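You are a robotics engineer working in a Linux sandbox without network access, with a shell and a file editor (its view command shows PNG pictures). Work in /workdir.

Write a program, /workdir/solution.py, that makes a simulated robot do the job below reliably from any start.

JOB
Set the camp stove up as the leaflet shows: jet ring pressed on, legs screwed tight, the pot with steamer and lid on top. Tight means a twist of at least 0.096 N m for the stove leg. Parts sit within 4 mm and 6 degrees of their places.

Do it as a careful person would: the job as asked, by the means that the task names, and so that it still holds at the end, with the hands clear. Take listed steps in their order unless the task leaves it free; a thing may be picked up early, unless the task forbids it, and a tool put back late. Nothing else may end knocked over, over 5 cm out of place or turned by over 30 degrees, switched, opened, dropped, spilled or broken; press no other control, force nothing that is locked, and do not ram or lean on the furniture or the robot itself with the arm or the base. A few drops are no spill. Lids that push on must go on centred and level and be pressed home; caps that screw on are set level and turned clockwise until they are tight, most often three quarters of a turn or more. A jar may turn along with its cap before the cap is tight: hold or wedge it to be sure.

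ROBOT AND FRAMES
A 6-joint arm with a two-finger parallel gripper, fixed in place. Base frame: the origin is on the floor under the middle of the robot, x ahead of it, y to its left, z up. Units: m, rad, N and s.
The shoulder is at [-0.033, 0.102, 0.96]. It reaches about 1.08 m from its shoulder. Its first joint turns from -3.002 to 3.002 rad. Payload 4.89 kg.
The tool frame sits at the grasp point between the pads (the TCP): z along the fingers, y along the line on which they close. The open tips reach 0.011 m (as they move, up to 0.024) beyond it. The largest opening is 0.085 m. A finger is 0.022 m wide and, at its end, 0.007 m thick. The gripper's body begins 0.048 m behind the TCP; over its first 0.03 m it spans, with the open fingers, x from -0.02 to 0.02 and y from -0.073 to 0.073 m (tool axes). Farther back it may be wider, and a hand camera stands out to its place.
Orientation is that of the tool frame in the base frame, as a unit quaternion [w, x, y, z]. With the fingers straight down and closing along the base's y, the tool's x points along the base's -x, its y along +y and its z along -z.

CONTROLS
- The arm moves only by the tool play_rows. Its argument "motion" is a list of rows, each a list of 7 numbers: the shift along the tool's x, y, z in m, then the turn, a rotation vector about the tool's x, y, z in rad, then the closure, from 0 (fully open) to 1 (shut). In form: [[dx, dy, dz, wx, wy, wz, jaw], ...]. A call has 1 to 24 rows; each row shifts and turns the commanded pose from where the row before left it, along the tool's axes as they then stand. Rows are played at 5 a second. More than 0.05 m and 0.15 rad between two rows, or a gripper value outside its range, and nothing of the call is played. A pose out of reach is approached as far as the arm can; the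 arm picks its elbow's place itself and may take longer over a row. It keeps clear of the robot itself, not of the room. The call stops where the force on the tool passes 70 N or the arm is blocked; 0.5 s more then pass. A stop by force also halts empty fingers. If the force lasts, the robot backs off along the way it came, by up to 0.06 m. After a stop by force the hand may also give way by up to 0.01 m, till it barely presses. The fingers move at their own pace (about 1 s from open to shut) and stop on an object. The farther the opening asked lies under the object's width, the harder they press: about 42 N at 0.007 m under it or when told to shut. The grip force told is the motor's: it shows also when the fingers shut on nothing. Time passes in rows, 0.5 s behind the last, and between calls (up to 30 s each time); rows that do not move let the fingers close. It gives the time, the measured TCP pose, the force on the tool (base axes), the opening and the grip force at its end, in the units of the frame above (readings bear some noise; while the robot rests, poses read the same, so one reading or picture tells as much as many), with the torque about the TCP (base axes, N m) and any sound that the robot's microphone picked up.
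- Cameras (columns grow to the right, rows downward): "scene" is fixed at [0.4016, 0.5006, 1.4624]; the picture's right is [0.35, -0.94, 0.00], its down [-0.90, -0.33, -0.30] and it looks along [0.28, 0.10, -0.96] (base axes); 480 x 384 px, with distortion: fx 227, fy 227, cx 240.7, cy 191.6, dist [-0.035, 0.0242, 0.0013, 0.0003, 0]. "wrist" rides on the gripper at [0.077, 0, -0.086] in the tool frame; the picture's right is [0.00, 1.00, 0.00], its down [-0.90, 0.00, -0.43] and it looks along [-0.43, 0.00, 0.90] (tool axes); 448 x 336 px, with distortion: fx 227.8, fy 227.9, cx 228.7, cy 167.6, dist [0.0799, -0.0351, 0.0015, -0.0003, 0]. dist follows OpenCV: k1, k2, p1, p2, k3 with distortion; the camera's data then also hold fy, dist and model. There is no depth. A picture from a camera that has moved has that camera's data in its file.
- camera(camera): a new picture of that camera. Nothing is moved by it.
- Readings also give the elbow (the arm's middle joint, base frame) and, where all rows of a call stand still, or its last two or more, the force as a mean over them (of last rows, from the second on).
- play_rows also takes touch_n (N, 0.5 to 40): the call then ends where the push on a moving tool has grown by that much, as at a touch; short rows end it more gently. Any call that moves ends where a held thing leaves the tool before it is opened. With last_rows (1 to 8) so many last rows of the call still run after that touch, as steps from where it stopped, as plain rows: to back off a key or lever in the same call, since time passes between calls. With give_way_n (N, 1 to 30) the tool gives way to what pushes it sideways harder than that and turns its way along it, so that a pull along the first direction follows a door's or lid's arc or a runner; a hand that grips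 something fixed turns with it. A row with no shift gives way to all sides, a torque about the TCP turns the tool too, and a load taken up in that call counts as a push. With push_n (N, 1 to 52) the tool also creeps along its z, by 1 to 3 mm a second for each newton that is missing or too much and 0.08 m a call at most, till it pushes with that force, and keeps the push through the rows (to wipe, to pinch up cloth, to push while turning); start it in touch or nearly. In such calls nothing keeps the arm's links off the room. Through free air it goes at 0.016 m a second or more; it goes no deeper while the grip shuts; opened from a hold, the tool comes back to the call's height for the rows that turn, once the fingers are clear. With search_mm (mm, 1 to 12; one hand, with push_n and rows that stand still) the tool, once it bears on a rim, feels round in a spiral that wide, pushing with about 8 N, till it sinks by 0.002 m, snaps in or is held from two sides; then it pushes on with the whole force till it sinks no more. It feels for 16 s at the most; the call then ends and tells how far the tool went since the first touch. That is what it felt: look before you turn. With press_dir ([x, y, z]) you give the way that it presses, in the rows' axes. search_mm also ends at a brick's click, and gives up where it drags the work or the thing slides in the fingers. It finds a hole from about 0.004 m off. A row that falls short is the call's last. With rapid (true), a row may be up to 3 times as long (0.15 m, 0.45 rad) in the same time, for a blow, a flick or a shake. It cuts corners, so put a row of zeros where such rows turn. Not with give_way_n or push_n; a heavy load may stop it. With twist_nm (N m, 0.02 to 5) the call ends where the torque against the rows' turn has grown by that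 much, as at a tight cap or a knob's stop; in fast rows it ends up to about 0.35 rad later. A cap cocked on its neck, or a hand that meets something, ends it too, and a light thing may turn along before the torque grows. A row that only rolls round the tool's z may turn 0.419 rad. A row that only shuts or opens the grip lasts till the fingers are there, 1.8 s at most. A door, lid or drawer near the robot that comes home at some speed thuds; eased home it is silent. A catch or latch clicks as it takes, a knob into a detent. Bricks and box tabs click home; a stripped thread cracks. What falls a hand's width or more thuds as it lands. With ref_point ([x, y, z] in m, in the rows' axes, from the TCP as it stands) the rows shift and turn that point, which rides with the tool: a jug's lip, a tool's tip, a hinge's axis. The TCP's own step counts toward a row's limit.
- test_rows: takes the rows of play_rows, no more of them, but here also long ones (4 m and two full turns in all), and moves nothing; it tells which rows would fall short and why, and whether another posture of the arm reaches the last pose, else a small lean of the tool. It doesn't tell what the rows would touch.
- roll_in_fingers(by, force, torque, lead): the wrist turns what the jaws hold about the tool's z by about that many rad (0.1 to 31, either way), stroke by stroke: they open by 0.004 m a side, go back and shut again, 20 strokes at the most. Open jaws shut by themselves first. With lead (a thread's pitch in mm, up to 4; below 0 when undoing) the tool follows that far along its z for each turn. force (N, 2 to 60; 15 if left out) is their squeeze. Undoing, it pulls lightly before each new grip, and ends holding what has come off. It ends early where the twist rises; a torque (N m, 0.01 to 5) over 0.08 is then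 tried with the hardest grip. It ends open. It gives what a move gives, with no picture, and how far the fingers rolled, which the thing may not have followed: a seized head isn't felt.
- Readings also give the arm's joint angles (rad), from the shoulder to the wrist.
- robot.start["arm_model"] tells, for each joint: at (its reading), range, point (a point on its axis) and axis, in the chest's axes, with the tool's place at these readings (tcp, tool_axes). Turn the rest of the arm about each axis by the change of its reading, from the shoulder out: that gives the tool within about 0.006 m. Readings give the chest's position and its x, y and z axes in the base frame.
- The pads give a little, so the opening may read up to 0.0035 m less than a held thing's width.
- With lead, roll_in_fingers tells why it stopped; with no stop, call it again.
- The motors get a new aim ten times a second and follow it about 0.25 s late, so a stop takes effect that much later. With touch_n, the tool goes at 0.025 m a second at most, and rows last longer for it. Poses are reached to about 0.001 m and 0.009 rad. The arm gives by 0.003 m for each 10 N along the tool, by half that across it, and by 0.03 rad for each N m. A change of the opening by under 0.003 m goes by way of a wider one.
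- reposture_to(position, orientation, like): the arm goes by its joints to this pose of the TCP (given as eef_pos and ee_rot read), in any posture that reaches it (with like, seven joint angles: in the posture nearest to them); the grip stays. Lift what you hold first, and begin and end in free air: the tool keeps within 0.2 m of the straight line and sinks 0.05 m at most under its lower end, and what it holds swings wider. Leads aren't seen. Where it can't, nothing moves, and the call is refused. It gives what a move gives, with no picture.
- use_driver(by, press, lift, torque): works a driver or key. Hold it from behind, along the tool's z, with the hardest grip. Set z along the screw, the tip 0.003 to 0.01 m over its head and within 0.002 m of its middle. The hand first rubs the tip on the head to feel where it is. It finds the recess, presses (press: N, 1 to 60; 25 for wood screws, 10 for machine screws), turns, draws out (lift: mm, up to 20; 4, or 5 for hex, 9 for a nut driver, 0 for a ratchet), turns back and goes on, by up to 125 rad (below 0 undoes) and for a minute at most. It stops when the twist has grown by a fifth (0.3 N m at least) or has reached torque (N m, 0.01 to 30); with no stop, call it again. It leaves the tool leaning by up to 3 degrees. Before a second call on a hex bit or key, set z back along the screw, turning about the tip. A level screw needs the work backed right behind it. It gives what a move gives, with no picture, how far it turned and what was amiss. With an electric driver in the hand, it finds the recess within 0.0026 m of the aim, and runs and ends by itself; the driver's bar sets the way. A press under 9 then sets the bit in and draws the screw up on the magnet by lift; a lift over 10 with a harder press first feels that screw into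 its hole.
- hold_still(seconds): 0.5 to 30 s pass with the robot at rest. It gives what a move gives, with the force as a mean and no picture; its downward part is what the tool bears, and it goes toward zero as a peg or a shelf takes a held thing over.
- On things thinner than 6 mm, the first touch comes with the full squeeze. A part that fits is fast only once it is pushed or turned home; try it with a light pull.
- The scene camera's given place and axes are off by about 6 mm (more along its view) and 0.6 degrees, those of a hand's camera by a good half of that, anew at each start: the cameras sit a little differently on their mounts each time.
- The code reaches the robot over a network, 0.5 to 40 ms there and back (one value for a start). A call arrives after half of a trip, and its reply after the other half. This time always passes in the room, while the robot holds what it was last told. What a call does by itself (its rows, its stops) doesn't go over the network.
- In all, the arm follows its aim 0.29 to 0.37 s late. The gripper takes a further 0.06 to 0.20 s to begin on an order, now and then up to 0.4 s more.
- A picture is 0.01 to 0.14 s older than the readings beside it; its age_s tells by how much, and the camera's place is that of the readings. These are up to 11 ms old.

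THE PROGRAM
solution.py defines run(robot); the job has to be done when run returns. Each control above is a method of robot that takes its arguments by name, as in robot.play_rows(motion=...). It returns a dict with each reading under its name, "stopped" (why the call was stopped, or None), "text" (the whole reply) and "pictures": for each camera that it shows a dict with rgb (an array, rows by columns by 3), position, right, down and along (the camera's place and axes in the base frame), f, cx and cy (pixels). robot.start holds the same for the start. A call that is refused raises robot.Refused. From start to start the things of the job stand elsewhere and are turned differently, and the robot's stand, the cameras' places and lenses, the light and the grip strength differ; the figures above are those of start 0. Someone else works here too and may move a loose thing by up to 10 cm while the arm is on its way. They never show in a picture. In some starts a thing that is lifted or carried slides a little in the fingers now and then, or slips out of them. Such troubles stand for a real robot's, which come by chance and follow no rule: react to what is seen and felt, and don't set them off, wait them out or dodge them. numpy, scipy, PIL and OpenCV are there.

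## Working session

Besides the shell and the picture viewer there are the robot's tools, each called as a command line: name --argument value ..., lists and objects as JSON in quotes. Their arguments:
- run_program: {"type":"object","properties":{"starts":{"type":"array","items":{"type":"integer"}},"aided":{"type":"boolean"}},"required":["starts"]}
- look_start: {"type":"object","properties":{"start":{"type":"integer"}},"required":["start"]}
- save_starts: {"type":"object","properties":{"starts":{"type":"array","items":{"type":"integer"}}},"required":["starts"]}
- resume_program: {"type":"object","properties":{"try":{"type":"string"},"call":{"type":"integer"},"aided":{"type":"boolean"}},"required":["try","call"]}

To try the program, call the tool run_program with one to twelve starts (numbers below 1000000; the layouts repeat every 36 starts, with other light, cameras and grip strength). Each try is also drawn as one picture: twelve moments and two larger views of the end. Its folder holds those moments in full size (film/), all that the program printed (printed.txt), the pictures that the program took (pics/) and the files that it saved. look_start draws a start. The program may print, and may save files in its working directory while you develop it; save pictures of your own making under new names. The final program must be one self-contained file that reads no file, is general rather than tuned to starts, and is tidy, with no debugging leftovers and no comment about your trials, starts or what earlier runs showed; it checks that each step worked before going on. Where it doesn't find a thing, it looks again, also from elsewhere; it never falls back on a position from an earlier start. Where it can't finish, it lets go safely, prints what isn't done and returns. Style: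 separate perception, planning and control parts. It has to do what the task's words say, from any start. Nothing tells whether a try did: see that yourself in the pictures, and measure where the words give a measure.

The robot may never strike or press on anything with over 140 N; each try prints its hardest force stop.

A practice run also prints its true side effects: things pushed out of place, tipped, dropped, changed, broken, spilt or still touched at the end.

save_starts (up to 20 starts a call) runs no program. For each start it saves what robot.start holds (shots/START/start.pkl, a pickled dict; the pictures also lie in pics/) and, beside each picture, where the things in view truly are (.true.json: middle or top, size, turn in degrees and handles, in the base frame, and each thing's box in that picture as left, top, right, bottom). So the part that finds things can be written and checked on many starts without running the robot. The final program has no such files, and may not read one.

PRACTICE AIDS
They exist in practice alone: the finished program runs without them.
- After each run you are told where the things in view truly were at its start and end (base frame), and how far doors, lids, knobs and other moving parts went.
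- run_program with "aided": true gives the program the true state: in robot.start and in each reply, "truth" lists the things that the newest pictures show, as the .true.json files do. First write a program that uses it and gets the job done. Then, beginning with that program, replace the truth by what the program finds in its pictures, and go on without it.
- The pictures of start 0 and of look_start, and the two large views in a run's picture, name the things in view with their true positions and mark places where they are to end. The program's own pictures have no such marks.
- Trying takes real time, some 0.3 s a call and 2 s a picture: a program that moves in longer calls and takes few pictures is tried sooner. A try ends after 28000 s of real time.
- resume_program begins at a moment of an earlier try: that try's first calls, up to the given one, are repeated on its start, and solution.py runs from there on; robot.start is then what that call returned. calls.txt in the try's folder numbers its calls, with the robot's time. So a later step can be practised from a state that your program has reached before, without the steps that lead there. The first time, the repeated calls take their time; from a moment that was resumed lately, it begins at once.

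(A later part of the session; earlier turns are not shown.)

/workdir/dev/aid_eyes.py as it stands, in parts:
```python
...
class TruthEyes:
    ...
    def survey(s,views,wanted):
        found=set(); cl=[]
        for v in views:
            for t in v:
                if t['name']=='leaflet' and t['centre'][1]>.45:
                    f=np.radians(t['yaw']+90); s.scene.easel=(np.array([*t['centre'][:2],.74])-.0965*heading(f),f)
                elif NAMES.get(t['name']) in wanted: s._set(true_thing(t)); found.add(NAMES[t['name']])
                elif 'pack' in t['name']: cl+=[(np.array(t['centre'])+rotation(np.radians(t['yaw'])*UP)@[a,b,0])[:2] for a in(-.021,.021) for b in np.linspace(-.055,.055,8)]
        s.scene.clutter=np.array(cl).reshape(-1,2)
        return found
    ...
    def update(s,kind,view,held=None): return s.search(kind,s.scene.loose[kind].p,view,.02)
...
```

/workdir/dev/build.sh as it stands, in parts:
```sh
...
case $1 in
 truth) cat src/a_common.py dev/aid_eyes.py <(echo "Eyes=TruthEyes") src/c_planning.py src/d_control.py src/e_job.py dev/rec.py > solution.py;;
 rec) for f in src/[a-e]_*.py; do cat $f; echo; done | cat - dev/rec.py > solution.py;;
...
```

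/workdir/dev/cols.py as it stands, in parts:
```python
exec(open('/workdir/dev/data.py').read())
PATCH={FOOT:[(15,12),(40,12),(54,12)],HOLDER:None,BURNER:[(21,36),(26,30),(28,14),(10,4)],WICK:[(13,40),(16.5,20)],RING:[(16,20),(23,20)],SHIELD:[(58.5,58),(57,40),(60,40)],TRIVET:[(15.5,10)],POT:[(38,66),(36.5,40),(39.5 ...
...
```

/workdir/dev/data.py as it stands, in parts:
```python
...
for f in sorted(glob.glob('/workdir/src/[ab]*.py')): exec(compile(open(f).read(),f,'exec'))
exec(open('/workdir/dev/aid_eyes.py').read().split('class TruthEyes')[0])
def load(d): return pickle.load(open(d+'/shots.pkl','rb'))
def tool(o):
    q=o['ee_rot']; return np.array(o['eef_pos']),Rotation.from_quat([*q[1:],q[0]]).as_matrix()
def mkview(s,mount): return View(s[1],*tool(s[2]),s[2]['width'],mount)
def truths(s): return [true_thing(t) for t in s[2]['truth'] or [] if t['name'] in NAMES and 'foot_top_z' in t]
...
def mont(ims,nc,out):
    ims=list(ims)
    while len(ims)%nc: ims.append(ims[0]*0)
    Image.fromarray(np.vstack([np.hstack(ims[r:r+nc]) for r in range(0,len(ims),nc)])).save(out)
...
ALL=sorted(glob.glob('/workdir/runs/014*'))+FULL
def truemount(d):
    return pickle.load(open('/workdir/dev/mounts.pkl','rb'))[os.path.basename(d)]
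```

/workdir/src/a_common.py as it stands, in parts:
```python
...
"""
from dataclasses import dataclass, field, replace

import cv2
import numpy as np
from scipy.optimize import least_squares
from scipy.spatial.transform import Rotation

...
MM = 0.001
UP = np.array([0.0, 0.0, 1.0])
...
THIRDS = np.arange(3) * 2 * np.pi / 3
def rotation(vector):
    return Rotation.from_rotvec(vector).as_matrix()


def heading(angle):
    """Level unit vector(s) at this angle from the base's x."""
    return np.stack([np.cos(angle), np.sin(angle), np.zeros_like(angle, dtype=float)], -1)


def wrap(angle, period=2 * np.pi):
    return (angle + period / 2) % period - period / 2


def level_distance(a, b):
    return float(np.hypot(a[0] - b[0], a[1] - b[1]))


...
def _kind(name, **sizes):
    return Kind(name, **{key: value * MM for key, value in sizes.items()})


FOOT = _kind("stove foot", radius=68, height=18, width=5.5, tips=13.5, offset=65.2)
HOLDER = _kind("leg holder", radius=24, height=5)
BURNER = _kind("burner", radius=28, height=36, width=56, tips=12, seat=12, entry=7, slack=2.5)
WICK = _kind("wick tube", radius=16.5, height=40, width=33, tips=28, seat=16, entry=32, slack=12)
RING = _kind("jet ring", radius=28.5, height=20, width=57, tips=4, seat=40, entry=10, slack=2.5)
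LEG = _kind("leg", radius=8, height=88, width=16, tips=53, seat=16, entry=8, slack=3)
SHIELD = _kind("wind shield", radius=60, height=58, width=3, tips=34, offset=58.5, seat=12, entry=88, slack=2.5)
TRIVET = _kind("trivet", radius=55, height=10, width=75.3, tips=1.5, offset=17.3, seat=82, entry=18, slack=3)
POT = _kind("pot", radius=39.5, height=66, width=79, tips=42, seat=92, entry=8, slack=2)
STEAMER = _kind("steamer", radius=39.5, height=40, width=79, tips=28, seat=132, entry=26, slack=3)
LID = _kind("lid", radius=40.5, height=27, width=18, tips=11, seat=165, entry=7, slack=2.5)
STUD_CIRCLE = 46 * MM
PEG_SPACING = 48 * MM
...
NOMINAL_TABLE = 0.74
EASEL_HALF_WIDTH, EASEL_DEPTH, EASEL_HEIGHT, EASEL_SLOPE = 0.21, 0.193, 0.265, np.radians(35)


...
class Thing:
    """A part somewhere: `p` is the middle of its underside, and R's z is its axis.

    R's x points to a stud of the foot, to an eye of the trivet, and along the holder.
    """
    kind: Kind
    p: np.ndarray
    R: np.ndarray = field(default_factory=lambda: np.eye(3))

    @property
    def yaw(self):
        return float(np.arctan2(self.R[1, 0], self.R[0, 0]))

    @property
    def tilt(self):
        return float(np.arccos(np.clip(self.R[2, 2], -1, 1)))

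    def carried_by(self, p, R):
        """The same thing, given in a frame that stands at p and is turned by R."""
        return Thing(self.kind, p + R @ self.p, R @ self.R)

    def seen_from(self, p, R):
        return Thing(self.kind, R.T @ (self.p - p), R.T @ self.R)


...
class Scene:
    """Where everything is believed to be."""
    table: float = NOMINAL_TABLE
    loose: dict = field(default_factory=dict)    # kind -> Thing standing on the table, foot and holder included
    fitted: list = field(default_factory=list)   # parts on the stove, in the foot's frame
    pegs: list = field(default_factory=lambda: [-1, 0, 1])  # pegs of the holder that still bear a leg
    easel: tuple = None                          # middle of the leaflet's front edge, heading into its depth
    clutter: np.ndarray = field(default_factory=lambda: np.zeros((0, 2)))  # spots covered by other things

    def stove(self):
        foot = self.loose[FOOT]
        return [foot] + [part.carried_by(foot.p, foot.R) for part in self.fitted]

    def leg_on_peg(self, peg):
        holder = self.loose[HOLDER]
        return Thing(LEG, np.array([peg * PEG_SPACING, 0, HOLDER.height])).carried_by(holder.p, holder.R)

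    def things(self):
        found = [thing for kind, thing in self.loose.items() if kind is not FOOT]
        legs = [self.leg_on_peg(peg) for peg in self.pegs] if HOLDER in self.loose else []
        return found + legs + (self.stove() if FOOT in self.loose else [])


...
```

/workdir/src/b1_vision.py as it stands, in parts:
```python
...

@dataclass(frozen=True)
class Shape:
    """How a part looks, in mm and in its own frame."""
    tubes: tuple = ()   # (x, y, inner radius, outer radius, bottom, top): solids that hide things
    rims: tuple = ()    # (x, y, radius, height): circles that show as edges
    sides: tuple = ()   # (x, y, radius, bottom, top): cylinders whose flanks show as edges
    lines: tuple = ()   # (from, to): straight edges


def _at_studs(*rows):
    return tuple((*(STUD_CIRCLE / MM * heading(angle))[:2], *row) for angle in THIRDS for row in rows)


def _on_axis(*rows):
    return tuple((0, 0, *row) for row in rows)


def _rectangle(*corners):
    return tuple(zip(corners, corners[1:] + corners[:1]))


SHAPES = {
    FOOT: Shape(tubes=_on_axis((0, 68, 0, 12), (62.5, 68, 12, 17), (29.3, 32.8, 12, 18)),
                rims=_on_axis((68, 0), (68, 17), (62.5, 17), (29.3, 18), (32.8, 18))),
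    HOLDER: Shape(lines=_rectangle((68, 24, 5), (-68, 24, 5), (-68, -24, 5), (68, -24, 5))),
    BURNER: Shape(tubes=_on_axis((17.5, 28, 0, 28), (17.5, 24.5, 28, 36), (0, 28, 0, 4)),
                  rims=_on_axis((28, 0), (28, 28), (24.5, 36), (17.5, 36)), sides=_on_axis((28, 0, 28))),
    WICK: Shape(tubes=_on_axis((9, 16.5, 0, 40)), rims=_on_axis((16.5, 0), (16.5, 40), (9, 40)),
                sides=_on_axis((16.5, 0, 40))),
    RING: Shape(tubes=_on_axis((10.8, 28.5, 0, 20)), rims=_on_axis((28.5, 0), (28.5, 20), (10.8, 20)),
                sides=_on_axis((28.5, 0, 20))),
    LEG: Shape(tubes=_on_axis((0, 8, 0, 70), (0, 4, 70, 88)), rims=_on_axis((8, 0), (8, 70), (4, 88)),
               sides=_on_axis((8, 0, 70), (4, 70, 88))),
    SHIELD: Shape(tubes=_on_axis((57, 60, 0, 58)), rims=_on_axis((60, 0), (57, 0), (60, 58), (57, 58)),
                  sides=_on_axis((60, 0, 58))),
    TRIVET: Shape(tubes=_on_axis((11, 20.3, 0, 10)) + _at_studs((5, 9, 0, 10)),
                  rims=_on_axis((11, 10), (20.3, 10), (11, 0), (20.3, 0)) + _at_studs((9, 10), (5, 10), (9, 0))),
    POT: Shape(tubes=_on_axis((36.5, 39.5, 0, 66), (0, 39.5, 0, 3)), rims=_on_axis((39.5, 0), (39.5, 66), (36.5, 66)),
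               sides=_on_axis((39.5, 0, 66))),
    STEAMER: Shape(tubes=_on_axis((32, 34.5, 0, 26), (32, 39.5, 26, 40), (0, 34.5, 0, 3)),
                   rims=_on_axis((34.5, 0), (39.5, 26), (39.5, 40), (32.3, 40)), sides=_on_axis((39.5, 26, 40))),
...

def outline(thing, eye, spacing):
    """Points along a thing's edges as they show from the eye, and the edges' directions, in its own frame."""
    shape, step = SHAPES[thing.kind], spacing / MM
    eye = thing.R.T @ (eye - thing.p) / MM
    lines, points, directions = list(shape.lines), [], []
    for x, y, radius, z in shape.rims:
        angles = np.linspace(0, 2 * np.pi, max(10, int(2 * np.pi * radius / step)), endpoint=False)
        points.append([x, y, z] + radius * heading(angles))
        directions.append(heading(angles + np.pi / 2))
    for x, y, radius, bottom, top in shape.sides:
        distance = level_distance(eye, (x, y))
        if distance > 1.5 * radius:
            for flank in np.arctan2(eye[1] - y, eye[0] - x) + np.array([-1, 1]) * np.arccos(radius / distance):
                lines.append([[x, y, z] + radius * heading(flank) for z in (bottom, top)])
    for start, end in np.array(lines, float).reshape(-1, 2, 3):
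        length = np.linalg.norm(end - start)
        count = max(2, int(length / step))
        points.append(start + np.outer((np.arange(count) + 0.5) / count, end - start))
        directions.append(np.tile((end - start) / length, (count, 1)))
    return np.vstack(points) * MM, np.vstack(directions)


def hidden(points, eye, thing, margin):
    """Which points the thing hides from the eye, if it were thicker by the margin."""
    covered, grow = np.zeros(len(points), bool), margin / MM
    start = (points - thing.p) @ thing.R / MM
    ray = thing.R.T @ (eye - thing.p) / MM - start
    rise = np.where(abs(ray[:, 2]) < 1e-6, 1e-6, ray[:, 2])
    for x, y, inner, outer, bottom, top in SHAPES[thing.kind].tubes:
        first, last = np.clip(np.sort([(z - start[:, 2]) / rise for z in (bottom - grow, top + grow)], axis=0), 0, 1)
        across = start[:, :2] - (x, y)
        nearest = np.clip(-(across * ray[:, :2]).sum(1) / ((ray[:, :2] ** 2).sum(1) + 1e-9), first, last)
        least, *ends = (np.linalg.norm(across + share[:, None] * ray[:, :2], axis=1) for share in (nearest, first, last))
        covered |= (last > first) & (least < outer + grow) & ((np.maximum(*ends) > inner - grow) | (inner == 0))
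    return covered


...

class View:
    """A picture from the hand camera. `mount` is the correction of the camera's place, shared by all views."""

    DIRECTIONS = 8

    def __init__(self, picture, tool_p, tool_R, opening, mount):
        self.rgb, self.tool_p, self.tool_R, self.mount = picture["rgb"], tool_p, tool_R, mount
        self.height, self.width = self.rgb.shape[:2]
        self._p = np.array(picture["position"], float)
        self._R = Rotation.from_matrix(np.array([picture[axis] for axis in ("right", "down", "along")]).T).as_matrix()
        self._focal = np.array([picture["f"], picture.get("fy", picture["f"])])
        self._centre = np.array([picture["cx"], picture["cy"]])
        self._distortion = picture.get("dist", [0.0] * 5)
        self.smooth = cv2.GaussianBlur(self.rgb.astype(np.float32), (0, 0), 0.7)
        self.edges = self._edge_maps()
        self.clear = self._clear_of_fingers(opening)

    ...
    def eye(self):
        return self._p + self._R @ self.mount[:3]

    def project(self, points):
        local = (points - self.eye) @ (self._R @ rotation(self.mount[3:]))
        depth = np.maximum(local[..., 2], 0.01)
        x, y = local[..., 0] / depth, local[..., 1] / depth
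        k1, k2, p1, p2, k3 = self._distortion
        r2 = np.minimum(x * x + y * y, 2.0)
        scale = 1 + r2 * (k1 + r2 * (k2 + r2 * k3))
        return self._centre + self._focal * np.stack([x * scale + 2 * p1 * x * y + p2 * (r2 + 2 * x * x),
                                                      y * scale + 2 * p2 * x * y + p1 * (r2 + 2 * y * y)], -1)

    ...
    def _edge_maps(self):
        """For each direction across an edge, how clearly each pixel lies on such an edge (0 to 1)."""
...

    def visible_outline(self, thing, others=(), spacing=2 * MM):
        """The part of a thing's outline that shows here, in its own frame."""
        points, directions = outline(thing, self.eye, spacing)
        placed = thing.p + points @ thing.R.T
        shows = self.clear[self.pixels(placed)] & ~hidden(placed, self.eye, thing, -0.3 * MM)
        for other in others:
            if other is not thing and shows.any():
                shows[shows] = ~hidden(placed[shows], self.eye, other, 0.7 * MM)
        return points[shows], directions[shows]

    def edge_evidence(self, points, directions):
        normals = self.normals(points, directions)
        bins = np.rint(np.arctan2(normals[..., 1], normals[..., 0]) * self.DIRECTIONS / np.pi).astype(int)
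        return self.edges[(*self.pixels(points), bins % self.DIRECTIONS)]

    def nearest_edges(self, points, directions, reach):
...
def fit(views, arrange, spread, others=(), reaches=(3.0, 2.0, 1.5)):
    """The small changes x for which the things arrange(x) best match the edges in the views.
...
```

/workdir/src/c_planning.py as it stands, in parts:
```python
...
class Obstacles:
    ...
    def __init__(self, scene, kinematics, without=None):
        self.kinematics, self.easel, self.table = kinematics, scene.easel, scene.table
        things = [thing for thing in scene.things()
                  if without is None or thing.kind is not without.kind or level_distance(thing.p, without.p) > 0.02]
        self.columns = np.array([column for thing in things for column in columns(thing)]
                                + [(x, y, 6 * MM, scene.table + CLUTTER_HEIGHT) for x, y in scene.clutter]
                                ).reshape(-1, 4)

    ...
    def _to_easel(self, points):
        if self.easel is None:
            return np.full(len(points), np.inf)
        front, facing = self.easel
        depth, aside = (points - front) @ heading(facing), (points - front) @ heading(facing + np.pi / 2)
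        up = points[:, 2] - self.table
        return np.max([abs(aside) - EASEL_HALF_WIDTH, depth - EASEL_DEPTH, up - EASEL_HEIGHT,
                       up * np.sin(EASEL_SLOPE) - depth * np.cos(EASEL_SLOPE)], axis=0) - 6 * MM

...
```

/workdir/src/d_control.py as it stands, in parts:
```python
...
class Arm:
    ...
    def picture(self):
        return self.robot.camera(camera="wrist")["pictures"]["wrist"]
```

```bash
cd /workdir; python3 - <<'P'
s=open('src/a_common.py').read()
s=s.replace('''HOLDER = _kind(''','''STUD = _kind("stud", radius=3, height=11, seat=12)
EASEL = _kind("leaflet", radius=210, height=265)
HOLDER = _kind(''')
s=s.replace('''EASEL_HALF_WIDTH, EASEL_DEPTH, EASEL_HEIGHT, EASEL_SLOPE = 0.21, 0.193, 0.265, np.radians(35)
''','''EASEL_DEPTH, EASEL_SLOPE = 0.193, np.radians(35)
''')
s=s.replace('''    easel: tuple = None                          # middle of the leaflet's front edge, heading into its depth
''','''    easel: Thing = None                          # the leaflet: p is the middle of its front edge
''')
s=s.replace('''    R's x points to a stud of the foot, to an eye of the trivet, and along the holder.
''','''    R's x points to a stud of the foot, to an eye of the trivet, along the holder and into the leaflet.
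''')
s=s.replace('''    def carried_by(self, p, R):''','''    def moved(self, dx=0.0, dy=0.0, turn=0.0, dz=0.0):
        return Thing(self.kind, self.p + (dx, dy, dz), rotation(turn * UP) @ self.R)

    def carried_by(self, p, R):''')
s=s.replace("from dataclasses import dataclass, field, replace\n","from dataclasses import dataclass, field, replace\nfrom functools import cached_property\n").replace("from scipy.optimize import least_squares\n","")
open('src/a_common.py','w').write(s)
s=open('src/c_planning.py').read()
s=s.replace('''        front, facing = self.easel
        depth, aside = (points - front) @ heading(facing), (points - front) @ heading(facing + np.pi / 2)
        up = points[:, 2] - self.table
        return np.max([abs(aside) - EASEL_HALF_WIDTH, depth - EASEL_DEPTH, up - EASEL_HEIGHT,''','''        depth, aside, up = ((points - self.easel.p) @ self.easel.R).T
        return np.max([abs(aside) - EASEL.radius, depth - EASEL_DEPTH, up - EASEL.height,''')
s=s.replace("self.kinematics, self.easel, self.table = kinematics, scene.easel, scene.table","self.kinematics, self.easel = kinematics, scene.easel")
open('src/c_planning.py','w').write(s)
s=open('dev/aid_eyes.py').read()
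s=s.replace("s.scene.easel=(np.array([*t['centre'][:2],.74])-.0965*heading(f),f)","s.scene.easel=Thing(EASEL,np.array([*t['centre'][:2],.74])-.0965*heading(f),rotation(f*UP))")
open('dev/aid_eyes.py','w').write(s)

s=open('src/b1_vision.py').read()
a=s.index("@dataclass(frozen=True)\nclass Shape"); b=s.index("def outline(")
s=s[:a]+'''@dataclass(frozen=True)
class Shape:
    """How a part looks, in mm and in its own frame."""
    tubes: tuple = ()    # (x, y, inner radius, outer radius, bottom, top): solids that hide things
    rims: tuple = ()     # (x, y, radius, height): circles that show as edges
    sides: tuple = ()    # (x, y, radius, bottom, top): cylinders whose flanks show as edges
    lines: tuple = ()    # (from, to): straight edges
    spots: tuple = ()    # points on its surface that have its colour
    colour: tuple = ()   # ranges of log red/green, log blue/green and log brightness, against the table's
    symmetry: float = 0  # the turn after which it looks the same; zero if it is round


def _at_studs(*rows):
    return tuple((*(STUD_CIRCLE / MM * heading(angle))[:2], *row) for angle in THIRDS for row in rows)


def _on_axis(*rows):
    return tuple((0, 0, *row) for row in rows)


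def _circles(*rows):
    return tuple(r * heading(angle) + z * UP for r, z in rows for angle in np.arange(12) * np.pi / 6)


def _polygon(*corners):
    return tuple(zip(corners, corners[1:] + corners[:1]))


def _trivet_arms():
    return tuple([rotation(angle * UP) @ (x, side, 10) for x in (21, 37)] for angle in THIRDS for side in (-4.5, 4.5))


TABLE_COLOUR = ((-0.05, 0.05), (-0.06, 0.05), (-2.0, 1.0))
STEEL = ((0.0, 0.15), (0.02, 0.17), (-1.5, 1.5))
RED = ((0.35, 4.0), (-0.3, 0.25), (-4.0, 0.5))
SHAPES = {
    FOOT: Shape(tubes=_on_axis((0, 68, 0, 12), (62.5, 67.6, 12, 16), (29.3, 32.4, 12, 17)),
                rims=_on_axis((68, 0.4), (67.6, 16.2), (62.4, 15.8), (32.3, 17.2)),
                spots=_circles((15, 12), (39, 12), (53, 12), (65, 16)),
                colour=((-0.12, 0.01), (-0.3, -0.07), (-2.0, 0.25))),
    STUD: Shape(tubes=_on_axis((0, 3, 0, 11)), rims=_on_axis((3, 0.3), (2.8, 10.7)), sides=_on_axis((3, 0, 11)),
                spots=_circles((1.5, 11)), colour=STEEL),
    EASEL: Shape(lines=_polygon((0, 210, 3), (0, -210, 3), (184, -210, 265), (184, 210, 265)),
                 spots=tuple((0.7 * z, y, z) for y in np.linspace(-195, 195, 9) for z in (12, 45, 90, 160)),
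                 colour=((0.04, 0.2), (-0.01, 0.15), (-0.2, 2.0)), symmetry=2 * np.pi),
    HOLDER: Shape(lines=_polygon((68, 24, 5), (-68, 24, 5), (-68, -24, 5), (68, -24, 5)),
                  spots=tuple((x, y, 5) for x in np.linspace(-60, 60, 8) for y in (-16, 16)),
                  colour=((0.09, 0.2), (-0.14, -0.015), (-0.7, 0.4)), symmetry=np.pi),
    BURNER: Shape(tubes=_on_axis((17.5, 27.8, 1, 28), (17.5, 24.5, 28, 35.5), (0, 27.8, 1, 4)),
                  rims=_on_axis((27.9, 1.2), (27.7, 28.1), (24.6, 36.1), (17.4, 35.4)), sides=_on_axis((28, 1, 28)),
                  spots=_circles((21, 36), (26, 29), (28, 14), (17.5, 22)),
                  colour=((0.1, 0.58), (-2.5, -0.22), (-2.5, 0.5))),
    WICK: Shape(tubes=_on_axis((9, 16.5, 0, 40)), rims=_on_axis((16.4, 0.3), (16.4, 40.2), (8.9, 40)),
                sides=_on_axis((16.5, 0, 40)), spots=_circles((13, 40), (16.5, 25)),
                colour=((0.05, 0.17), (-0.1, 0.1), (-0.3, 2.0))),
    RING: Shape(tubes=_on_axis((10.8, 28.5, 0.5, 20)), rims=_on_axis((28.5, 0.6), (28.4, 20.1), (10.8, 20.1)),
                sides=_on_axis((28.5, 0.5, 20)), spots=_circles((16, 20), (24, 20)),
                colour=((0.3, 0.85), (-0.7, -0.14), (-1.8, 0.6))),
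    LEG: Shape(tubes=_on_axis((0, 8, 1, 70), (0, 4, 70, 87.4)), rims=_on_axis((8, 1), (7.9, 70.1), (3.9, 87.4)),
               sides=_on_axis((8, 1, 70), (4, 70, 87)), spots=_circles((2, 88), (6, 70)),
               colour=((-0.1, 0.3), (-0.1, 0.2), (-2.0, 2.0))),
    SHIELD: Shape(tubes=_on_axis((57, 60, 0.5, 58)), rims=_on_axis((60, 0.3), (56.9, 0.7), (59.9, 58.1), (57, 58.1)),
                  sides=_on_axis((60, 0, 58)), spots=_circles((58.5, 58), (57, 45), (60, 45)), colour=STEEL),
    TRIVET: Shape(tubes=_on_axis((11, 20, 0.5, 10)) + _at_studs((5, 9, 0.5, 10), (0, 4.5, 0.5, 10))[::2],
                  rims=(_on_axis((10.9, 10), (20.1, 10), (11.1, 0.8), (20, 0.5))
                        + _at_studs((8.9, 10), (5, 9.7), (8.9, 0.5))), lines=_trivet_arms(),
                  spots=_circles((15.5, 10)) + tuple(r * heading(a) + 10 * UP for a in THIRDS for r in (25, 32, 39, 53)),
                  colour=((0.02, 0.16), (0.03, 0.19), (-2.0, -0.45)), symmetry=THIRDS[1]),
    POT: Shape(tubes=_on_axis((36.5, 39.5, 1.3, 66), (0, 39.5, 1.3, 4)),
               rims=_on_axis((39.5, 1.4), (39.3, 66.2), (36.5, 65.9)), sides=_on_axis((39.5, 1.4, 66)),
               spots=_circles((38, 66), (36.5, 45), (39.5, 33), (20, 4)), colour=RED),
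    STEAMER: Shape(tubes=_on_axis((32.2, 35, 1, 26.5), (32.2, 39.5, 26.5, 40), (0, 35, 1, 4)),
                   rims=_on_axis((35, 1.1), (39.4, 26.5), (39.4, 40.1), (32.2, 39.8)), sides=_on_axis((39.5, 26.5, 40)),
                   spots=_circles((36, 40), (32.2, 25), (20, 4)), colour=STEEL),
    LID: Shape(tubes=_on_axis((0, 40.5, 7, 9), (0, 8.7, 9, 26)), rims=_on_axis((40.5, 9), (8.6, 10), (8.7, 25.9)),
               sides=_on_axis((8.8, 10, 26)), spots=_circles((20, 10), (34, 10)), colour=RED),
}


'''.replace(" + _at_studs((5, 9, 0.5, 10), (0, 4.5, 0.5, 10))[::2]"," + _at_studs((5, 9, 0.5, 10))")+s[b:]
a=s.index("class View:"); b=s.index("        self.height, self.width")
s=s[:a]+'''@dataclass
class Camera:
    """What is learnt about the hand camera at the start of the job."""
    shift: np.ndarray = field(default_factory=lambda: np.zeros(3))  # from its given place, in its own axes
    turn: np.ndarray = field(default_factory=lambda: np.eye(3))     # from its given axes
    tint: np.ndarray = None                                         # log red/green and blue/green of the table


class View:
    """A picture from the hand camera, with the maps of edges and colours that parts are matched against."""

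    DIRECTIONS = 8

    def __init__(self, picture, tool_p, tool_R, opening, camera):
        self.rgb, self.tool_p, self.tool_R, self.camera = picture["rgb"], tool_p, tool_R, camera
'''+s[b:]
s=s.replace("self._p + self._R @ self.mount[:3]","self._p + self._R @ self.camera.shift").replace("(self._R @ rotation(self.mount[3:]))","(self._R @ self.camera.turn)")
s=s.replace('''        self.edges = self._edge_maps()
''','''        tones = np.log(self.smooth + 4)
        self.brightness, self.hues = tones[..., 1], tones[..., ::2] - tones[..., 1:2]
        self.edges = self._edge_maps()
''')
a=s.index("    def visible_outline("); b=s.index("    def edge_evidence(")
s=s[:a]+'''    @cached_property
    def colours(self):
        """Hues and brightness against those of the table round about."""
        hues = self.hues - self.camera.tint
        table = ((np.linalg.norm(hues, axis=2) < 0.07) & self.clear & (self.smooth[..., 1] > 35)).astype(np.float32)
        usual = np.average(self.brightness, weights=table + 1e-6)
        total, share = (cv2.GaussianBlur(image, (0, 0), 25) for image in (table * self.brightness, table))
        return np.dstack([hues, self.brightness - (total + 1e-4 * usual) / (share + 1e-4)])

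    def has_colour(self, points, colour):
        (low, high), pixels = np.array(colour).T, self.pixels(points)
        return ((self.colours[pixels] > low) & (self.colours[pixels] < high)).all(-1) & self.clear[pixels]

    def shows(self, points, things, owner=None):
        """Which points are in sight. Those that lie on the owner may graze it."""
        shows = self.clear[self.pixels(points)]
        for thing in things:
            if shows.any():
                shows[shows] = ~hidden(points[shows], self.eye, thing, -0.3 * MM if thing is owner else 0.7 * MM)
        return shows

    def visible_outline(self, thing, others=(), spacing=2 * MM):
        """The part of a thing's outline that shows here, in its own frame."""
        points, directions = outline(thing, self.eye, spacing)
        shows = self.shows(thing.p + points @ thing.R.T, [thing, *others], thing)
        return points[shows], directions[shows]

    def visible_spots(self, thing, others=()):
        spots = thing.p + MM * np.array(SHAPES[thing.kind].spots) @ thing.R.T
        return spots[self.shows(spots, [thing, *others], thing)]

'''+s[b:]
s=s.replace('''        normals = self.normals(points, directions)
        bins = np.rint(np.arctan2(normals[..., 1], normals[..., 0]) * self.DIRECTIONS / np.pi).astype(int)
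        return self.edges[(*self.pixels(points), bins % self.DIRECTIONS)]
''','''        """How clearly an edge shows at each point (columns) for each shift (rows), and whether it is in sight."""
        normals, pixels = self.normals(points, directions), self.pixels(points + shifts[:, None])
        bins = np.rint(np.arctan2(normals[:, 1], normals[:, 0]) * self.DIRECTIONS / np.pi).astype(int)
        return self.edges[(*pixels, bins % self.DIRECTIONS)] * self.clear[pixels], self.clear[pixels]
''').replace("def edge_evidence(self, points, directions):","def edge_evidence(self, points, directions, shifts):")
s=s.replace('''    covered, grow = np.zeros(len(points), bool), margin / MM
    start''','''    covered, grow = np.zeros(len(points), bool), margin / MM
    sights, middle = points - eye, thing.p + thing.kind.height / 2 * thing.R[:, 2] - eye
    passing = np.linalg.norm(np.cross(sights, middle), axis=1) / np.linalg.norm(sights, axis=1)
    if passing.min() > np.hypot(thing.kind.radius, thing.kind.height / 2) + 2 * abs(margin):
        return covered
    start''')
open('src/b1_vision.py','w').write(s)
P
cat >> src/b1_vision.py <<'E'


def likeness(view, things, others, shifts, spacing):
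    """How much the view looks like the things at each shift, from 0 to 1, and how many outline points tell so."""
    edges, seen, coloured, spots = (np.zeros(len(shifts)) for _ in range(4))
    for thing in things:
        points, directions = view.visible_outline(thing, [*things, *others], spacing)
        evidence, clear = view.edge_evidence(thing.p + points @ thing.R.T, directions @ thing.R.T, shifts)
        edges, seen = edges + evidence.sum(1), seen + clear.sum(1)
        surface = view.visible_spots(thing, [*things, *others]) + shifts[:, None]
        coloured += view.has_colour(surface, SHAPES[thing.kind].colour).sum(1)
        spots += view.clear[view.pixels(surface)].sum(1)
    return edges / np.maximum(seen, 1) * np.sqrt((coloured + 1) / (spots + 2)), seen


def square(reach, step):
    """A square grid of level shifts."""
    line = np.arange(-round(reach / step), round(reach / step) + 1) * step
    return np.stack(np.meshgrid(line, line, [0.0], indexing="ij"), -1)[:, :, 0]
E
cat > src/b2_eyes.py <<'E'
# ======================================================================================
# Perception: finding and following the parts
# ======================================================================================

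class Eyes:
    """Keeps the scene up to date from the hand camera's pictures."""

    CELL = 5 * MM
    FOUND = 0.25  # the least likeness at which a thing counts as seen

    def __init__(self, scene):
        self.scene = scene
        self.camera = Camera()

    def take(self, picture, tool_p, tool_R, opening):
        return View(picture, tool_p, tool_R, opening, self.camera)

    def _group(self, thing):
        """A thing and all that moves with it."""
        riders = []
        if thing.kind is FOOT:
            studs = [Thing(STUD, seat + STUD.seat * UP) for seat in STUD_CIRCLE * heading(THIRDS)]
            riders = self.scene.fitted + [stud for stud in studs if all(
                level_distance(stud.p, part.p) > 0.02 for part in self.scene.fitted)]
        if thing.kind is HOLDER:
            riders = [Thing(LEG, np.array([peg * PEG_SPACING, 0, HOLDER.height])) for peg in self.scene.pegs]
        return [thing] + [rider.carried_by(thing.p, thing.R) for rider in riders]

    def _others(self, kind):
        return [part for thing in self.scene.loose.values() if thing.kind is not kind for part in self._group(thing)]

    def _match(self, views, thing, others, reach, step, turns=(0.0,), slack=0):
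        """The likeliest place of a thing near where it is, and the likeness there.

        The views may disagree by `slack` steps, as they do before the camera is calibrated.
        """
        shifts, best, highest = square(reach, step), thing, 0.0
        for turn in turns:
            group, total, weight = self._group(thing.moved(turn=turn)), 0.0, 0.0
            for view in views:
                score, seen = likeness(view, group, others, shifts.reshape(-1, 3), max(3 * MM, 2 * step))
                score, share = score.reshape(shifts.shape[:2]), np.minimum(seen / 40, 1).reshape(shifts.shape[:2])
                lenient = cv2.dilate(score, np.ones((2 * slack + 1,) * 2))
                total, weight = total + share * (0.8 * lenient + 0.2 * score), weight + share
            score = total / np.maximum(weight, min(len(views), 1.5))
            if score.max() > highest:
                dx, dy, _ = shifts[np.unravel_index(score.argmax(), score.shape)]
                best, highest = thing.moved(dx, dy, turn), float(score.max())
        return best, highest

    def _refine(self, views, thing, others, reaches=(3.0, 2.0, 1.5)):
        def arrange(x):
            return self._group(thing.moved(*x))

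        turns = thing.kind is FOOT or SHAPES[thing.kind].symmetry
        return thing.moved(*fit(views, arrange, [3 * MM, 3 * MM] + [0.04] * bool(turns), others, reaches))

    def _turn_to_studs(self, views, foot, others, reach=np.pi / 3):
        """The foot, turned so that its studs and legs are where they show."""
        def score(turn):
            group, total, count = self._group(foot.moved(turn=turn)), 0.0, 5.0
            for view in views:
                for post in (part for part in group if part.kind in (STUD, LEG)):
                    found, seen = likeness(view, [post], [*group, *others], np.zeros((1, 3)), 2 * MM)
                    total, count = total + found[0] * seen[0], count + seen[0]
            return total / count

        return foot.moved(turn=max(np.arange(-reach, reach, 0.03), key=score))

    # ---- the whole table

    def _floor_plan(self, views):
        middle = np.mean([view.tool_p for view in views], axis=0)
        return square(0.6, self.CELL) + (middle[0], middle[1], self.scene.table)

    @staticmethod
    def _table_tint(views):
        """The commonest hue among the well lit pixels."""
        hues = np.vstack([view.hues[view.clear & (view.smooth[..., 1] > 70) & (view.smooth.max(2) < 245)]
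                          for view in views])
        counts, edges, _ = np.histogram2d(*hues.T, bins=70, range=[[-0.45, 0.25]] * 2)
        return edges[list(np.unravel_index(cv2.GaussianBlur(counts, (0, 0), 1.5).argmax(), counts.shape))] + 0.005

    @staticmethod
    def _share(views, points, colour):
        """In what share of the views that show them the points have a colour."""
        seen = sum(view.clear[view.pixels(points)].astype(np.float32) for view in views)
        return sum(view.has_colour(points, colour).astype(np.float32) for view in views) / np.maximum(seen, 1)

    def _blobs(self, kind, views, plan, count):
        """Places where a patch of the part's colour and size stands out."""
        radius = 68 * MM if kind is HOLDER else kind.radius
        coloured = self._share(views, plan + 0.75 * kind.height * UP, SHAPES[kind].colour)
        distance = np.linalg.norm(square(radius + 25 * MM, self.CELL), axis=2)
        inside = distance < radius + 6 * MM
        around = ~inside & (distance < radius + 22 * MM)
        contrast = cv2.filter2D(coloured, -1, inside / inside.sum() - around / around.sum())
        places = []
        for _ in range(count):
            places.append(plan[np.unravel_index(contrast.argmax(), contrast.shape)])
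            contrast[np.linalg.norm(plan - places[-1], axis=2) < 30 * MM] = -1
        return places

    def _candidates(self, kind, views, places, others, slack):
        """(likeness, thing) for the best match near each of the places."""
        found, symmetry = [], SHAPES[kind].symmetry
        for place in places:
            showing = [view for view in views if view.clear[view.pixels(place + square(0.03, 0.03))].any()]
            if showing:
                turns = np.arange(0, symmetry, 0.12) if symmetry else (0.0,)
                thing, score = self._match(showing, Thing(kind, place), others, 24 * MM, 3 * MM, turns, slack)
                found.append((score, thing))
        return found

    def _find_easel(self, views, near):
        """The leaflet stands by the parts and faces the robot."""
        shape, places = SHAPES[EASEL], (near + square(0.4, 0.02)).reshape(-1, 1, 3)
        apron = np.array([(-25 * MM, y, 0) for y in np.linspace(-0.2, 0.2, 7)])
        best, highest = None, 0.0
        for yaw in np.arctan2(near[1], near[0]) + np.radians(np.arange(-48, 49, 6)):
            R = rotation(yaw * UP)
            score = (self._share(views, places + MM * np.array(shape.spots) @ R.T, shape.colour).mean(1)
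                     * self._share(views, places + apron @ R.T, TABLE_COLOUR).mean(1))
            if score.max() > highest:
                best, highest = Thing(EASEL, places[score.argmax(), 0], R), score.max()
        if best is None:
            return None
        best, score = self._match(views, best, (), 60 * MM, 4 * MM, np.radians(np.arange(-10, 11, 2)), slack=1)
        return best if score > self.FOUND / 2 else None

    def _find_clutter(self, views):
        """Spots on the table that are covered by something other than the job's things."""
        plan = self._floor_plan(views)[::2, ::2]
        points, things = plan.reshape(-1, 3), self.scene.things()
        seen, bare = np.zeros(len(points)), np.zeros(len(points))
        for view in views:
            shows = view.clear[view.pixels(points)]
            for thing in things:
                shows &= ~hidden(points, view.eye, thing, 7 * MM)
            seen, bare = seen + shows, bare + (shows & view.has_colour(points, TABLE_COLOUR))
        seen, bare, block = seen.reshape(plan.shape[:2]), bare.reshape(plan.shape[:2]), np.ones((3, 3))
        count, labels = cv2.connectedComponents(cv2.morphologyEx(np.uint8(bare > 0), cv2.MORPH_OPEN, block))
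        largest = np.uint8(labels == 1 + np.bincount(labels.ravel(), minlength=2)[1:].argmax())
        table = cv2.fillConvexPoly(np.zeros_like(largest), cv2.convexHull(cv2.findNonZero(largest)), 1)
        covered = cv2.morphologyEx(table * ((seen > 0) & (bare < 0.3 * seen)), cv2.MORPH_OPEN, block)
        spots = plan[covered > 0]
        for thing in self.scene.loose.values():
            lengthwise = np.array([46 * MM * (thing.kind is HOLDER), 0, 0])
            local = np.maximum(abs((spots - thing.p) @ thing.R) - lengthwise, 0)
            spots = spots[np.linalg.norm(local, axis=1) > thing.kind.radius + 14 * MM]
        if self.scene.easel is not None:
            depth, aside, _ = ((spots - self.scene.easel.p) @ self.scene.easel.R).T
            spots = spots[(depth < -12 * MM) | (abs(aside) > EASEL.radius + 12 * MM + depth / 2)]
        return spots[:, :2]

    def survey(self, views, wanted):
        """Find the wanted kinds anywhere on the table; returns those that were found."""
        if self.camera.tint is None:
            self.camera.tint = self._table_tint(views)
        plan, found = self._floor_plan(views), {}
        known = [part for kind, thing in self.scene.loose.items() if kind not in wanted for part in self._group(thing)]
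        candidates = [pair for kind in wanted
                      for pair in self._candidates(kind, views, self._blobs(kind, views, plan, 4), known, 2)]
        for score, thing in sorted(candidates, key=lambda pair: -pair[0]):
            free = all(level_distance(thing.p, other.p) > thing.kind.radius + other.kind.radius - 15 * MM
                       for other in [*found.values(), *known])
            if score > self.FOUND and free and thing.kind not in found:
                found[thing.kind] = thing
            DBG.append((thing.kind.name, round(score, 2), thing.p, found.get(thing.kind) is thing))
        self.scene.loose.update(found)
        if found and self.scene.easel is None:
            self.scene.easel = self._find_easel(views, np.mean([thing.p for thing in found.values()], axis=0))
        return set(found)

    def calibrate(self, far, close):
        """Find the camera's true mount and the table's height, and with them every part's place."""
        views, things, camera = far + close, list(self.scene.loose.values()), self.camera
        sightings = []
        for view in views:
            for index, thing in enumerate(things):
                if view.clear[view.pixels(thing.p)]:
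                    seen, score = self._match([view], thing, self._others(thing.kind), 16 * MM, 2 * MM)
                    middle = thing.kind.height / 2 * UP
                    if score > self.FOUND:
                        sightings.append((view, index, middle, view.project(seen.p + middle)))

        def place(x):
            camera.shift, camera.turn = x[:3], rotation(x[3:6])
            return [thing.moved(*change, dz=x[6]) for thing, change in zip(things, x[7:].reshape(-1, 3))]

        def misses(x):
            placed = place(x)
            return np.concatenate([view.project(placed[i].p + middle) - pixel for view, i, middle, pixel in sightings]
                                  + [x / spread])

        spread = np.array([4 * MM, 4 * MM, 7 * MM] + [0.007] * 3 + [5 * MM] + [10 * MM, 10 * MM, 0.05] * len(things))
        rough = least_squares(misses, 0 * spread, loss="soft_l1", x_scale=spread, max_nfev=20).x
        bare = [replace(thing, kind=thing.kind) for thing in things]
        legs = [part for part in self._others(None) if part.kind is LEG]
        fine = rough + fit(views, lambda x: place(rough + x), spread, legs, (3.0, 2.0, 1.5, 1.5))
        self.scene.table += fine[6]
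        self.scene.loose.update({thing.kind: thing for thing in place(fine)})
        foot = self._turn_to_studs(close, self.scene.loose[FOOT], self._others(FOOT))
        self.scene.loose[FOOT] = self._refine(close, foot, self._others(FOOT), (2.0, 1.5))
        if self.scene.easel is not None:
            easel = self.scene.easel.moved(dz=fine[6])
            self.scene.easel = self._refine(views, self._match(views, easel, (), 12 * MM, 2 * MM)[0], ())
        self.scene.clutter = self._find_clutter(views)
DBG=[]
E
sed -i 's/^from scipy.spatial.transform/from scipy.optimize import least_squares\nfrom scipy.spatial.transform/' src/a_common.py
python3 - <<'P'
s=open('/workdir/dev/data.py').read()
s=s.replace("def mkview(s,mount): return View(s[1],*tool(s[2]),s[2]['width'],mount)","def mkview(s,cam): return View(s[1],*tool(s[2]),s[2]['width'],cam if isinstance(cam,Camera) else Camera(cam[:3],rotation(cam[3:])))")
s="import os\nos.environ['OMP_NUM_THREADS']=os.environ['OPENBLAS_NUM_THREADS']='1'\n"+s+"cv2.setNumThreads(1)\n"
open('/workdir/dev/data.py','w').write(s)
P
cat > dev/t_surv.py <<'E'
exec(open('/workdir/dev/data.py').read())
import time
from multiprocessing import Pool
WANT=[FOOT,HOLDER,BURNER,WICK,RING,SHIELD,TRIVET,POT,STEAMER,LID]
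def one(d):
    sh=load(d); sc=Scene(); E=Eyes(sc); DBG.clear(); t0=time.time()
    vs=[mkview(s,E.camera) for s in sh[:10]]; T={t.kind:t for s in sh[:10] for t in truths(s)}
    f=E.survey(vs[:6],set(WANT)); t1=time.time()
    bad=[k.name for k in WANT if k not in f or level_distance(sc.loose[k].p,T[k].p)>.012]
    good={k.name:max([s for n,s,p,a in DBG if n==k.name and level_distance(p,T[k].p)<.012],default=0) for k in WANT}
    wrong={k.name:max([s for n,s,p,a in DBG if n==k.name and level_distance(p,T[k].p)>.03],default=0) for k in WANT}
    out=f"{d[-9:]} bad {bad} "+' '.join(f"{good[k.name]*100:.0f}/{wrong[k.name]*100:.0f}" for k in WANT)
    if not bad:
        E.calibrate(vs[:6],vs[6:]); 
        err=[level_distance(sc.loose[k].p,T[k].p)/MM for k in WANT]
        ye=[np.degrees(wrap(sc.loose[k].yaw-T[k].yaw,p)) for k,p in((FOOT,THIRDS[1]),(HOLDER,np.pi),(TRIVET,THIRDS[1]))]
        out+=f" | err {max(err):.1f} foot {err[0]:.1f} yaw {np.round(ye,1)} table {(sc.table-.74)/MM:.1f}"
        try: out+=f" dm {np.round((E.camera.shift-truemount(d)[:3])/MM,1)}"
        except KeyError: pass
        t=[t for s in sh[:10] for t in s[2]['truth'] if t['name']=='leaflet' and t['centre'][1]>.45]
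        if t and sc.easel: f=np.radians(t[0]['yaw']+90); e=(sc.easel.p-np.array([*t[0]['centre'][:2],.74])+.0965*heading(f))@sc.easel.R; out+=f" easel {np.round(e[:2]/MM)} {np.degrees(wrap(sc.easel.yaw-f)):.0f}"
        else: out+=f' easel {sc.easel is not None} {bool(t)}'
        pickle.dump((E.camera.shift,E.camera.turn,E.camera.tint,sc.table,{k.name:(t.p,t.R) for k,t in sc.loose.items()},sc.easel and (sc.easel.p,sc.easel.R),sc.clutter),open(d+'/cal.pkl','wb'))
    return out+f" t {t1-t0:.0f}+{time.time()-t1:.0f}"
if __name__=='__main__':
    for r in Pool(2).imap(one,sorted(glob.glob(sys.argv[1])) if len(sys.argv)>1 else ALL): print(r,flush=True)
E
python3 dev/t_surv.py 'runs/014_start3[67]'
```

```text
4_start36 bad ['wind shield', 'trivet'] 28/0 32/19 46/26 49/18 52/18 0/16 0/15 53/19 41/16 56/31 t 12+0
4_start37 bad ['wind shield', 'trivet'] 29/0 27/17 44/27 49/19 57/15 0/14 0/21 50/34 39/21 55/32 t 12+0
```

```bash
cd /workdir; python3 - <<'P'
s=open('src/b2_eyes.py').read()
s=s.replace('''        contrast = cv2.filter2D(coloured, -1, inside / inside.sum() - around / around.sum())
''','''        contrast = cv2.filter2D(coloured, -1, inside / inside.sum() - 0.5 * around / around.sum())
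        contrast *= cv2.filter2D(bare, -1, around / around.sum()) ** 2
''').replace("def _blobs(self, kind, views, plan, count):","def _blobs(self, kind, views, plan, bare, count):").replace("self._blobs(kind, views, plan, 4)","self._blobs(kind, views, plan, bare, 4)").replace('''        known = [part''','''        bare = self._share(views, plan, TABLE_COLOUR)
        known = [part''')
open('src/b2_eyes.py','w').write(s)
P
python3 dev/t_surv.py
```

```text
4_start36 bad ['wind shield', 'pot'] 28/0 32/0 45/26 48/23 52/0 0/14 31/15 0/20 40/9 57/19 t 13+0
4_start37 bad ['wind shield'] 29/0 26/17 44/26 49/18 57/0 0/13 39/11 50/31 39/16 57/32 t 17+0
4_start38 bad ['wind shield'] 28/0 30/0 43/19 49/16 44/0 0/16 32/14 43/24 42/22 45/30 t 18+0
4_start39 bad ['wind shield', 'pot'] 31/0 31/0 45/25 54/21 51/19 0/17 39/13 0/27 44/12 59/20 t 11+0
4_start40 bad [] 28/0 34/21 47/23 42/17 52/0 39/12 31/14 48/31 39/11 55/31 | err 0.8 foot 0.8 yaw [0.  0.4 0.7] table -0.2 dm [ 0.  -0.4  0.1] easel [ 1. -5.] 0 t 16+9
4_start41 bad ['wind shield', 'trivet', 'pot'] 26/0 26/0 39/24 44/18 45/0 0/12 0/14 0/24 37/18 48/13 t 17+0
4_start42 bad ['wind shield', 'trivet', 'pot'] 28/0 32/0 44/25 48/14 50/0 0/14 0/15 0/32 39/18 53/19 t 17+0
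4_start43 bad ['wind shield'] 28/0 35/20 44/24 50/17 53/0 0/12 35/14 53/25 42/18 58/34 t 13+0
4_start44 bad ['leg holder', 'wind shield', 'trivet'] 30/0 22/0 50/23 49/16 51/0 0/13 0/13 48/26 38/19 56/31 t 20+0
4_start45 bad ['wind shield', 'pot'] 27/0 28/0 39/24 50/16 49/0 0/11 32/13 0/29 46/15 53/17 t 16+0
4_start46 bad ['wind shield'] 28/0 32/0 43/26 49/17 53/15 0/10 37/13 49/28 42/18 58/35 t 15+0
4_start47 bad ['trivet', 'pot'] 32/0 29/0 39/23 53/18 50/0 40/12 0/14 0/26 42/8 55/14 t 14+0
_start100 bad [] 28/0 30/21 47/26 48/20 49/0 43/12 35/14 56/21 34/18 58/33 | err 1.4 foot 0.9 yaw [ 0.4  0.1 -0. ] table -0.4 dm [ 0.2 -0.5  0.3] easel [ 1. -2.] 0 t 16+7
_start103 bad ['wind shield'] 30/0 29/22 41/23 46/17 45/0 0/14 26/15 46/21 34/11 50/31 t 13+0
_start106 bad ['wind shield'] 28/0 37/16 43/25 37/20 52/0 0/14 28/13 51/25 37/18 55/17 t 16+0
6_start72 bad ['wick tube', 'wind shield'] 31/0 29/0 45/21 22/18 54/0 0/12 30/15 47/18 37/17 53/32 t 13+0
6_start75 bad ['wind shield'] 31/0 32/0 47/23 49/16 56/0 0/13 37/13 49/27 43/13 54/29 t 19+0
6_start84 bad ['wind shield', 'trivet'] 27/0 29/0 40/24 49/21 45/0 0/12 0/15 52/23 38/17 52/30 t 13+0
6_start85 bad ['wind shield', 'trivet'] 26/0 30/0 38/25 34/21 49/0 0/10 0/14 48/26 35/6 54/15 t 14+0
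6_start86 bad ['trivet'] 27/0 29/20 43/28 50/21 46/0 42/14 0/15 54/26 39/18 55/31 t 18+0
6_start87 bad ['wind shield'] 27/0 30/0 44/24 44/19 52/0 0/12 35/15 52/24 39/17 56/32 t 14+0
6_start93 bad ['wick tube', 'wind shield'] 30/0 33/23 42/24 0/19 51/0 0/13 31/14 50/24 31/10 53/32 t 17+0
6_start94 bad ['wind shield', 'trivet'] 29/0 28/0 44/24 51/19 49/0 0/12 0/15 49/19 38/18 54/30 t 15+0
6_start97 bad ['wind shield', 'trivet'] 25/0 28/19 36/25 51/18 42/0 0/17 0/16 47/24 37/7 48/31 t 18+0
```

```bash
cd /workdir; cat > dev/t_blob.py <<'E'
exec(open('/workdir/dev/data.py').read())
ims=[]
for d in sys.argv[1:]:
    sh=load(d); sc=Scene(); E=Eyes(sc); vs=[mkview(s,E.camera) for s in sh[:6]]; T={t.kind:t for s in sh[:10] for t in truths(s)}
    E.camera.tint=E._table_tint(vs); plan=E._floor_plan(vs); bare=E._share(vs,plan,TABLE_COLOUR)
    def px(p): return tuple(int(v) for v in ((p-plan[0,0])[1::-1]/E.CELL*2))
    for k in (None,SHIELD,TRIVET,POT):
        m=bare if k is None else E._share(vs,plan+.75*k.height*UP,SHAPES[k].colour)
        im=cv2.resize(np.dstack([np.uint8(m*255)]*3),None,fx=2,fy=2,interpolation=cv2.INTER_NEAREST)
        if k:
            cv2.circle(im,px(T[k].p),4,(0,255,0),-1)
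            for p in E._blobs(k,vs,plan,bare,4): cv2.circle(im,px(p),3,(255,0,0),-1)
        ims.append(im[40:-40,20:-20])
mont(ims,4,'v/a.png')
E
python3 dev/t_blob.py runs/014_start41 runs/016_start85
```

```text
(no output)
```

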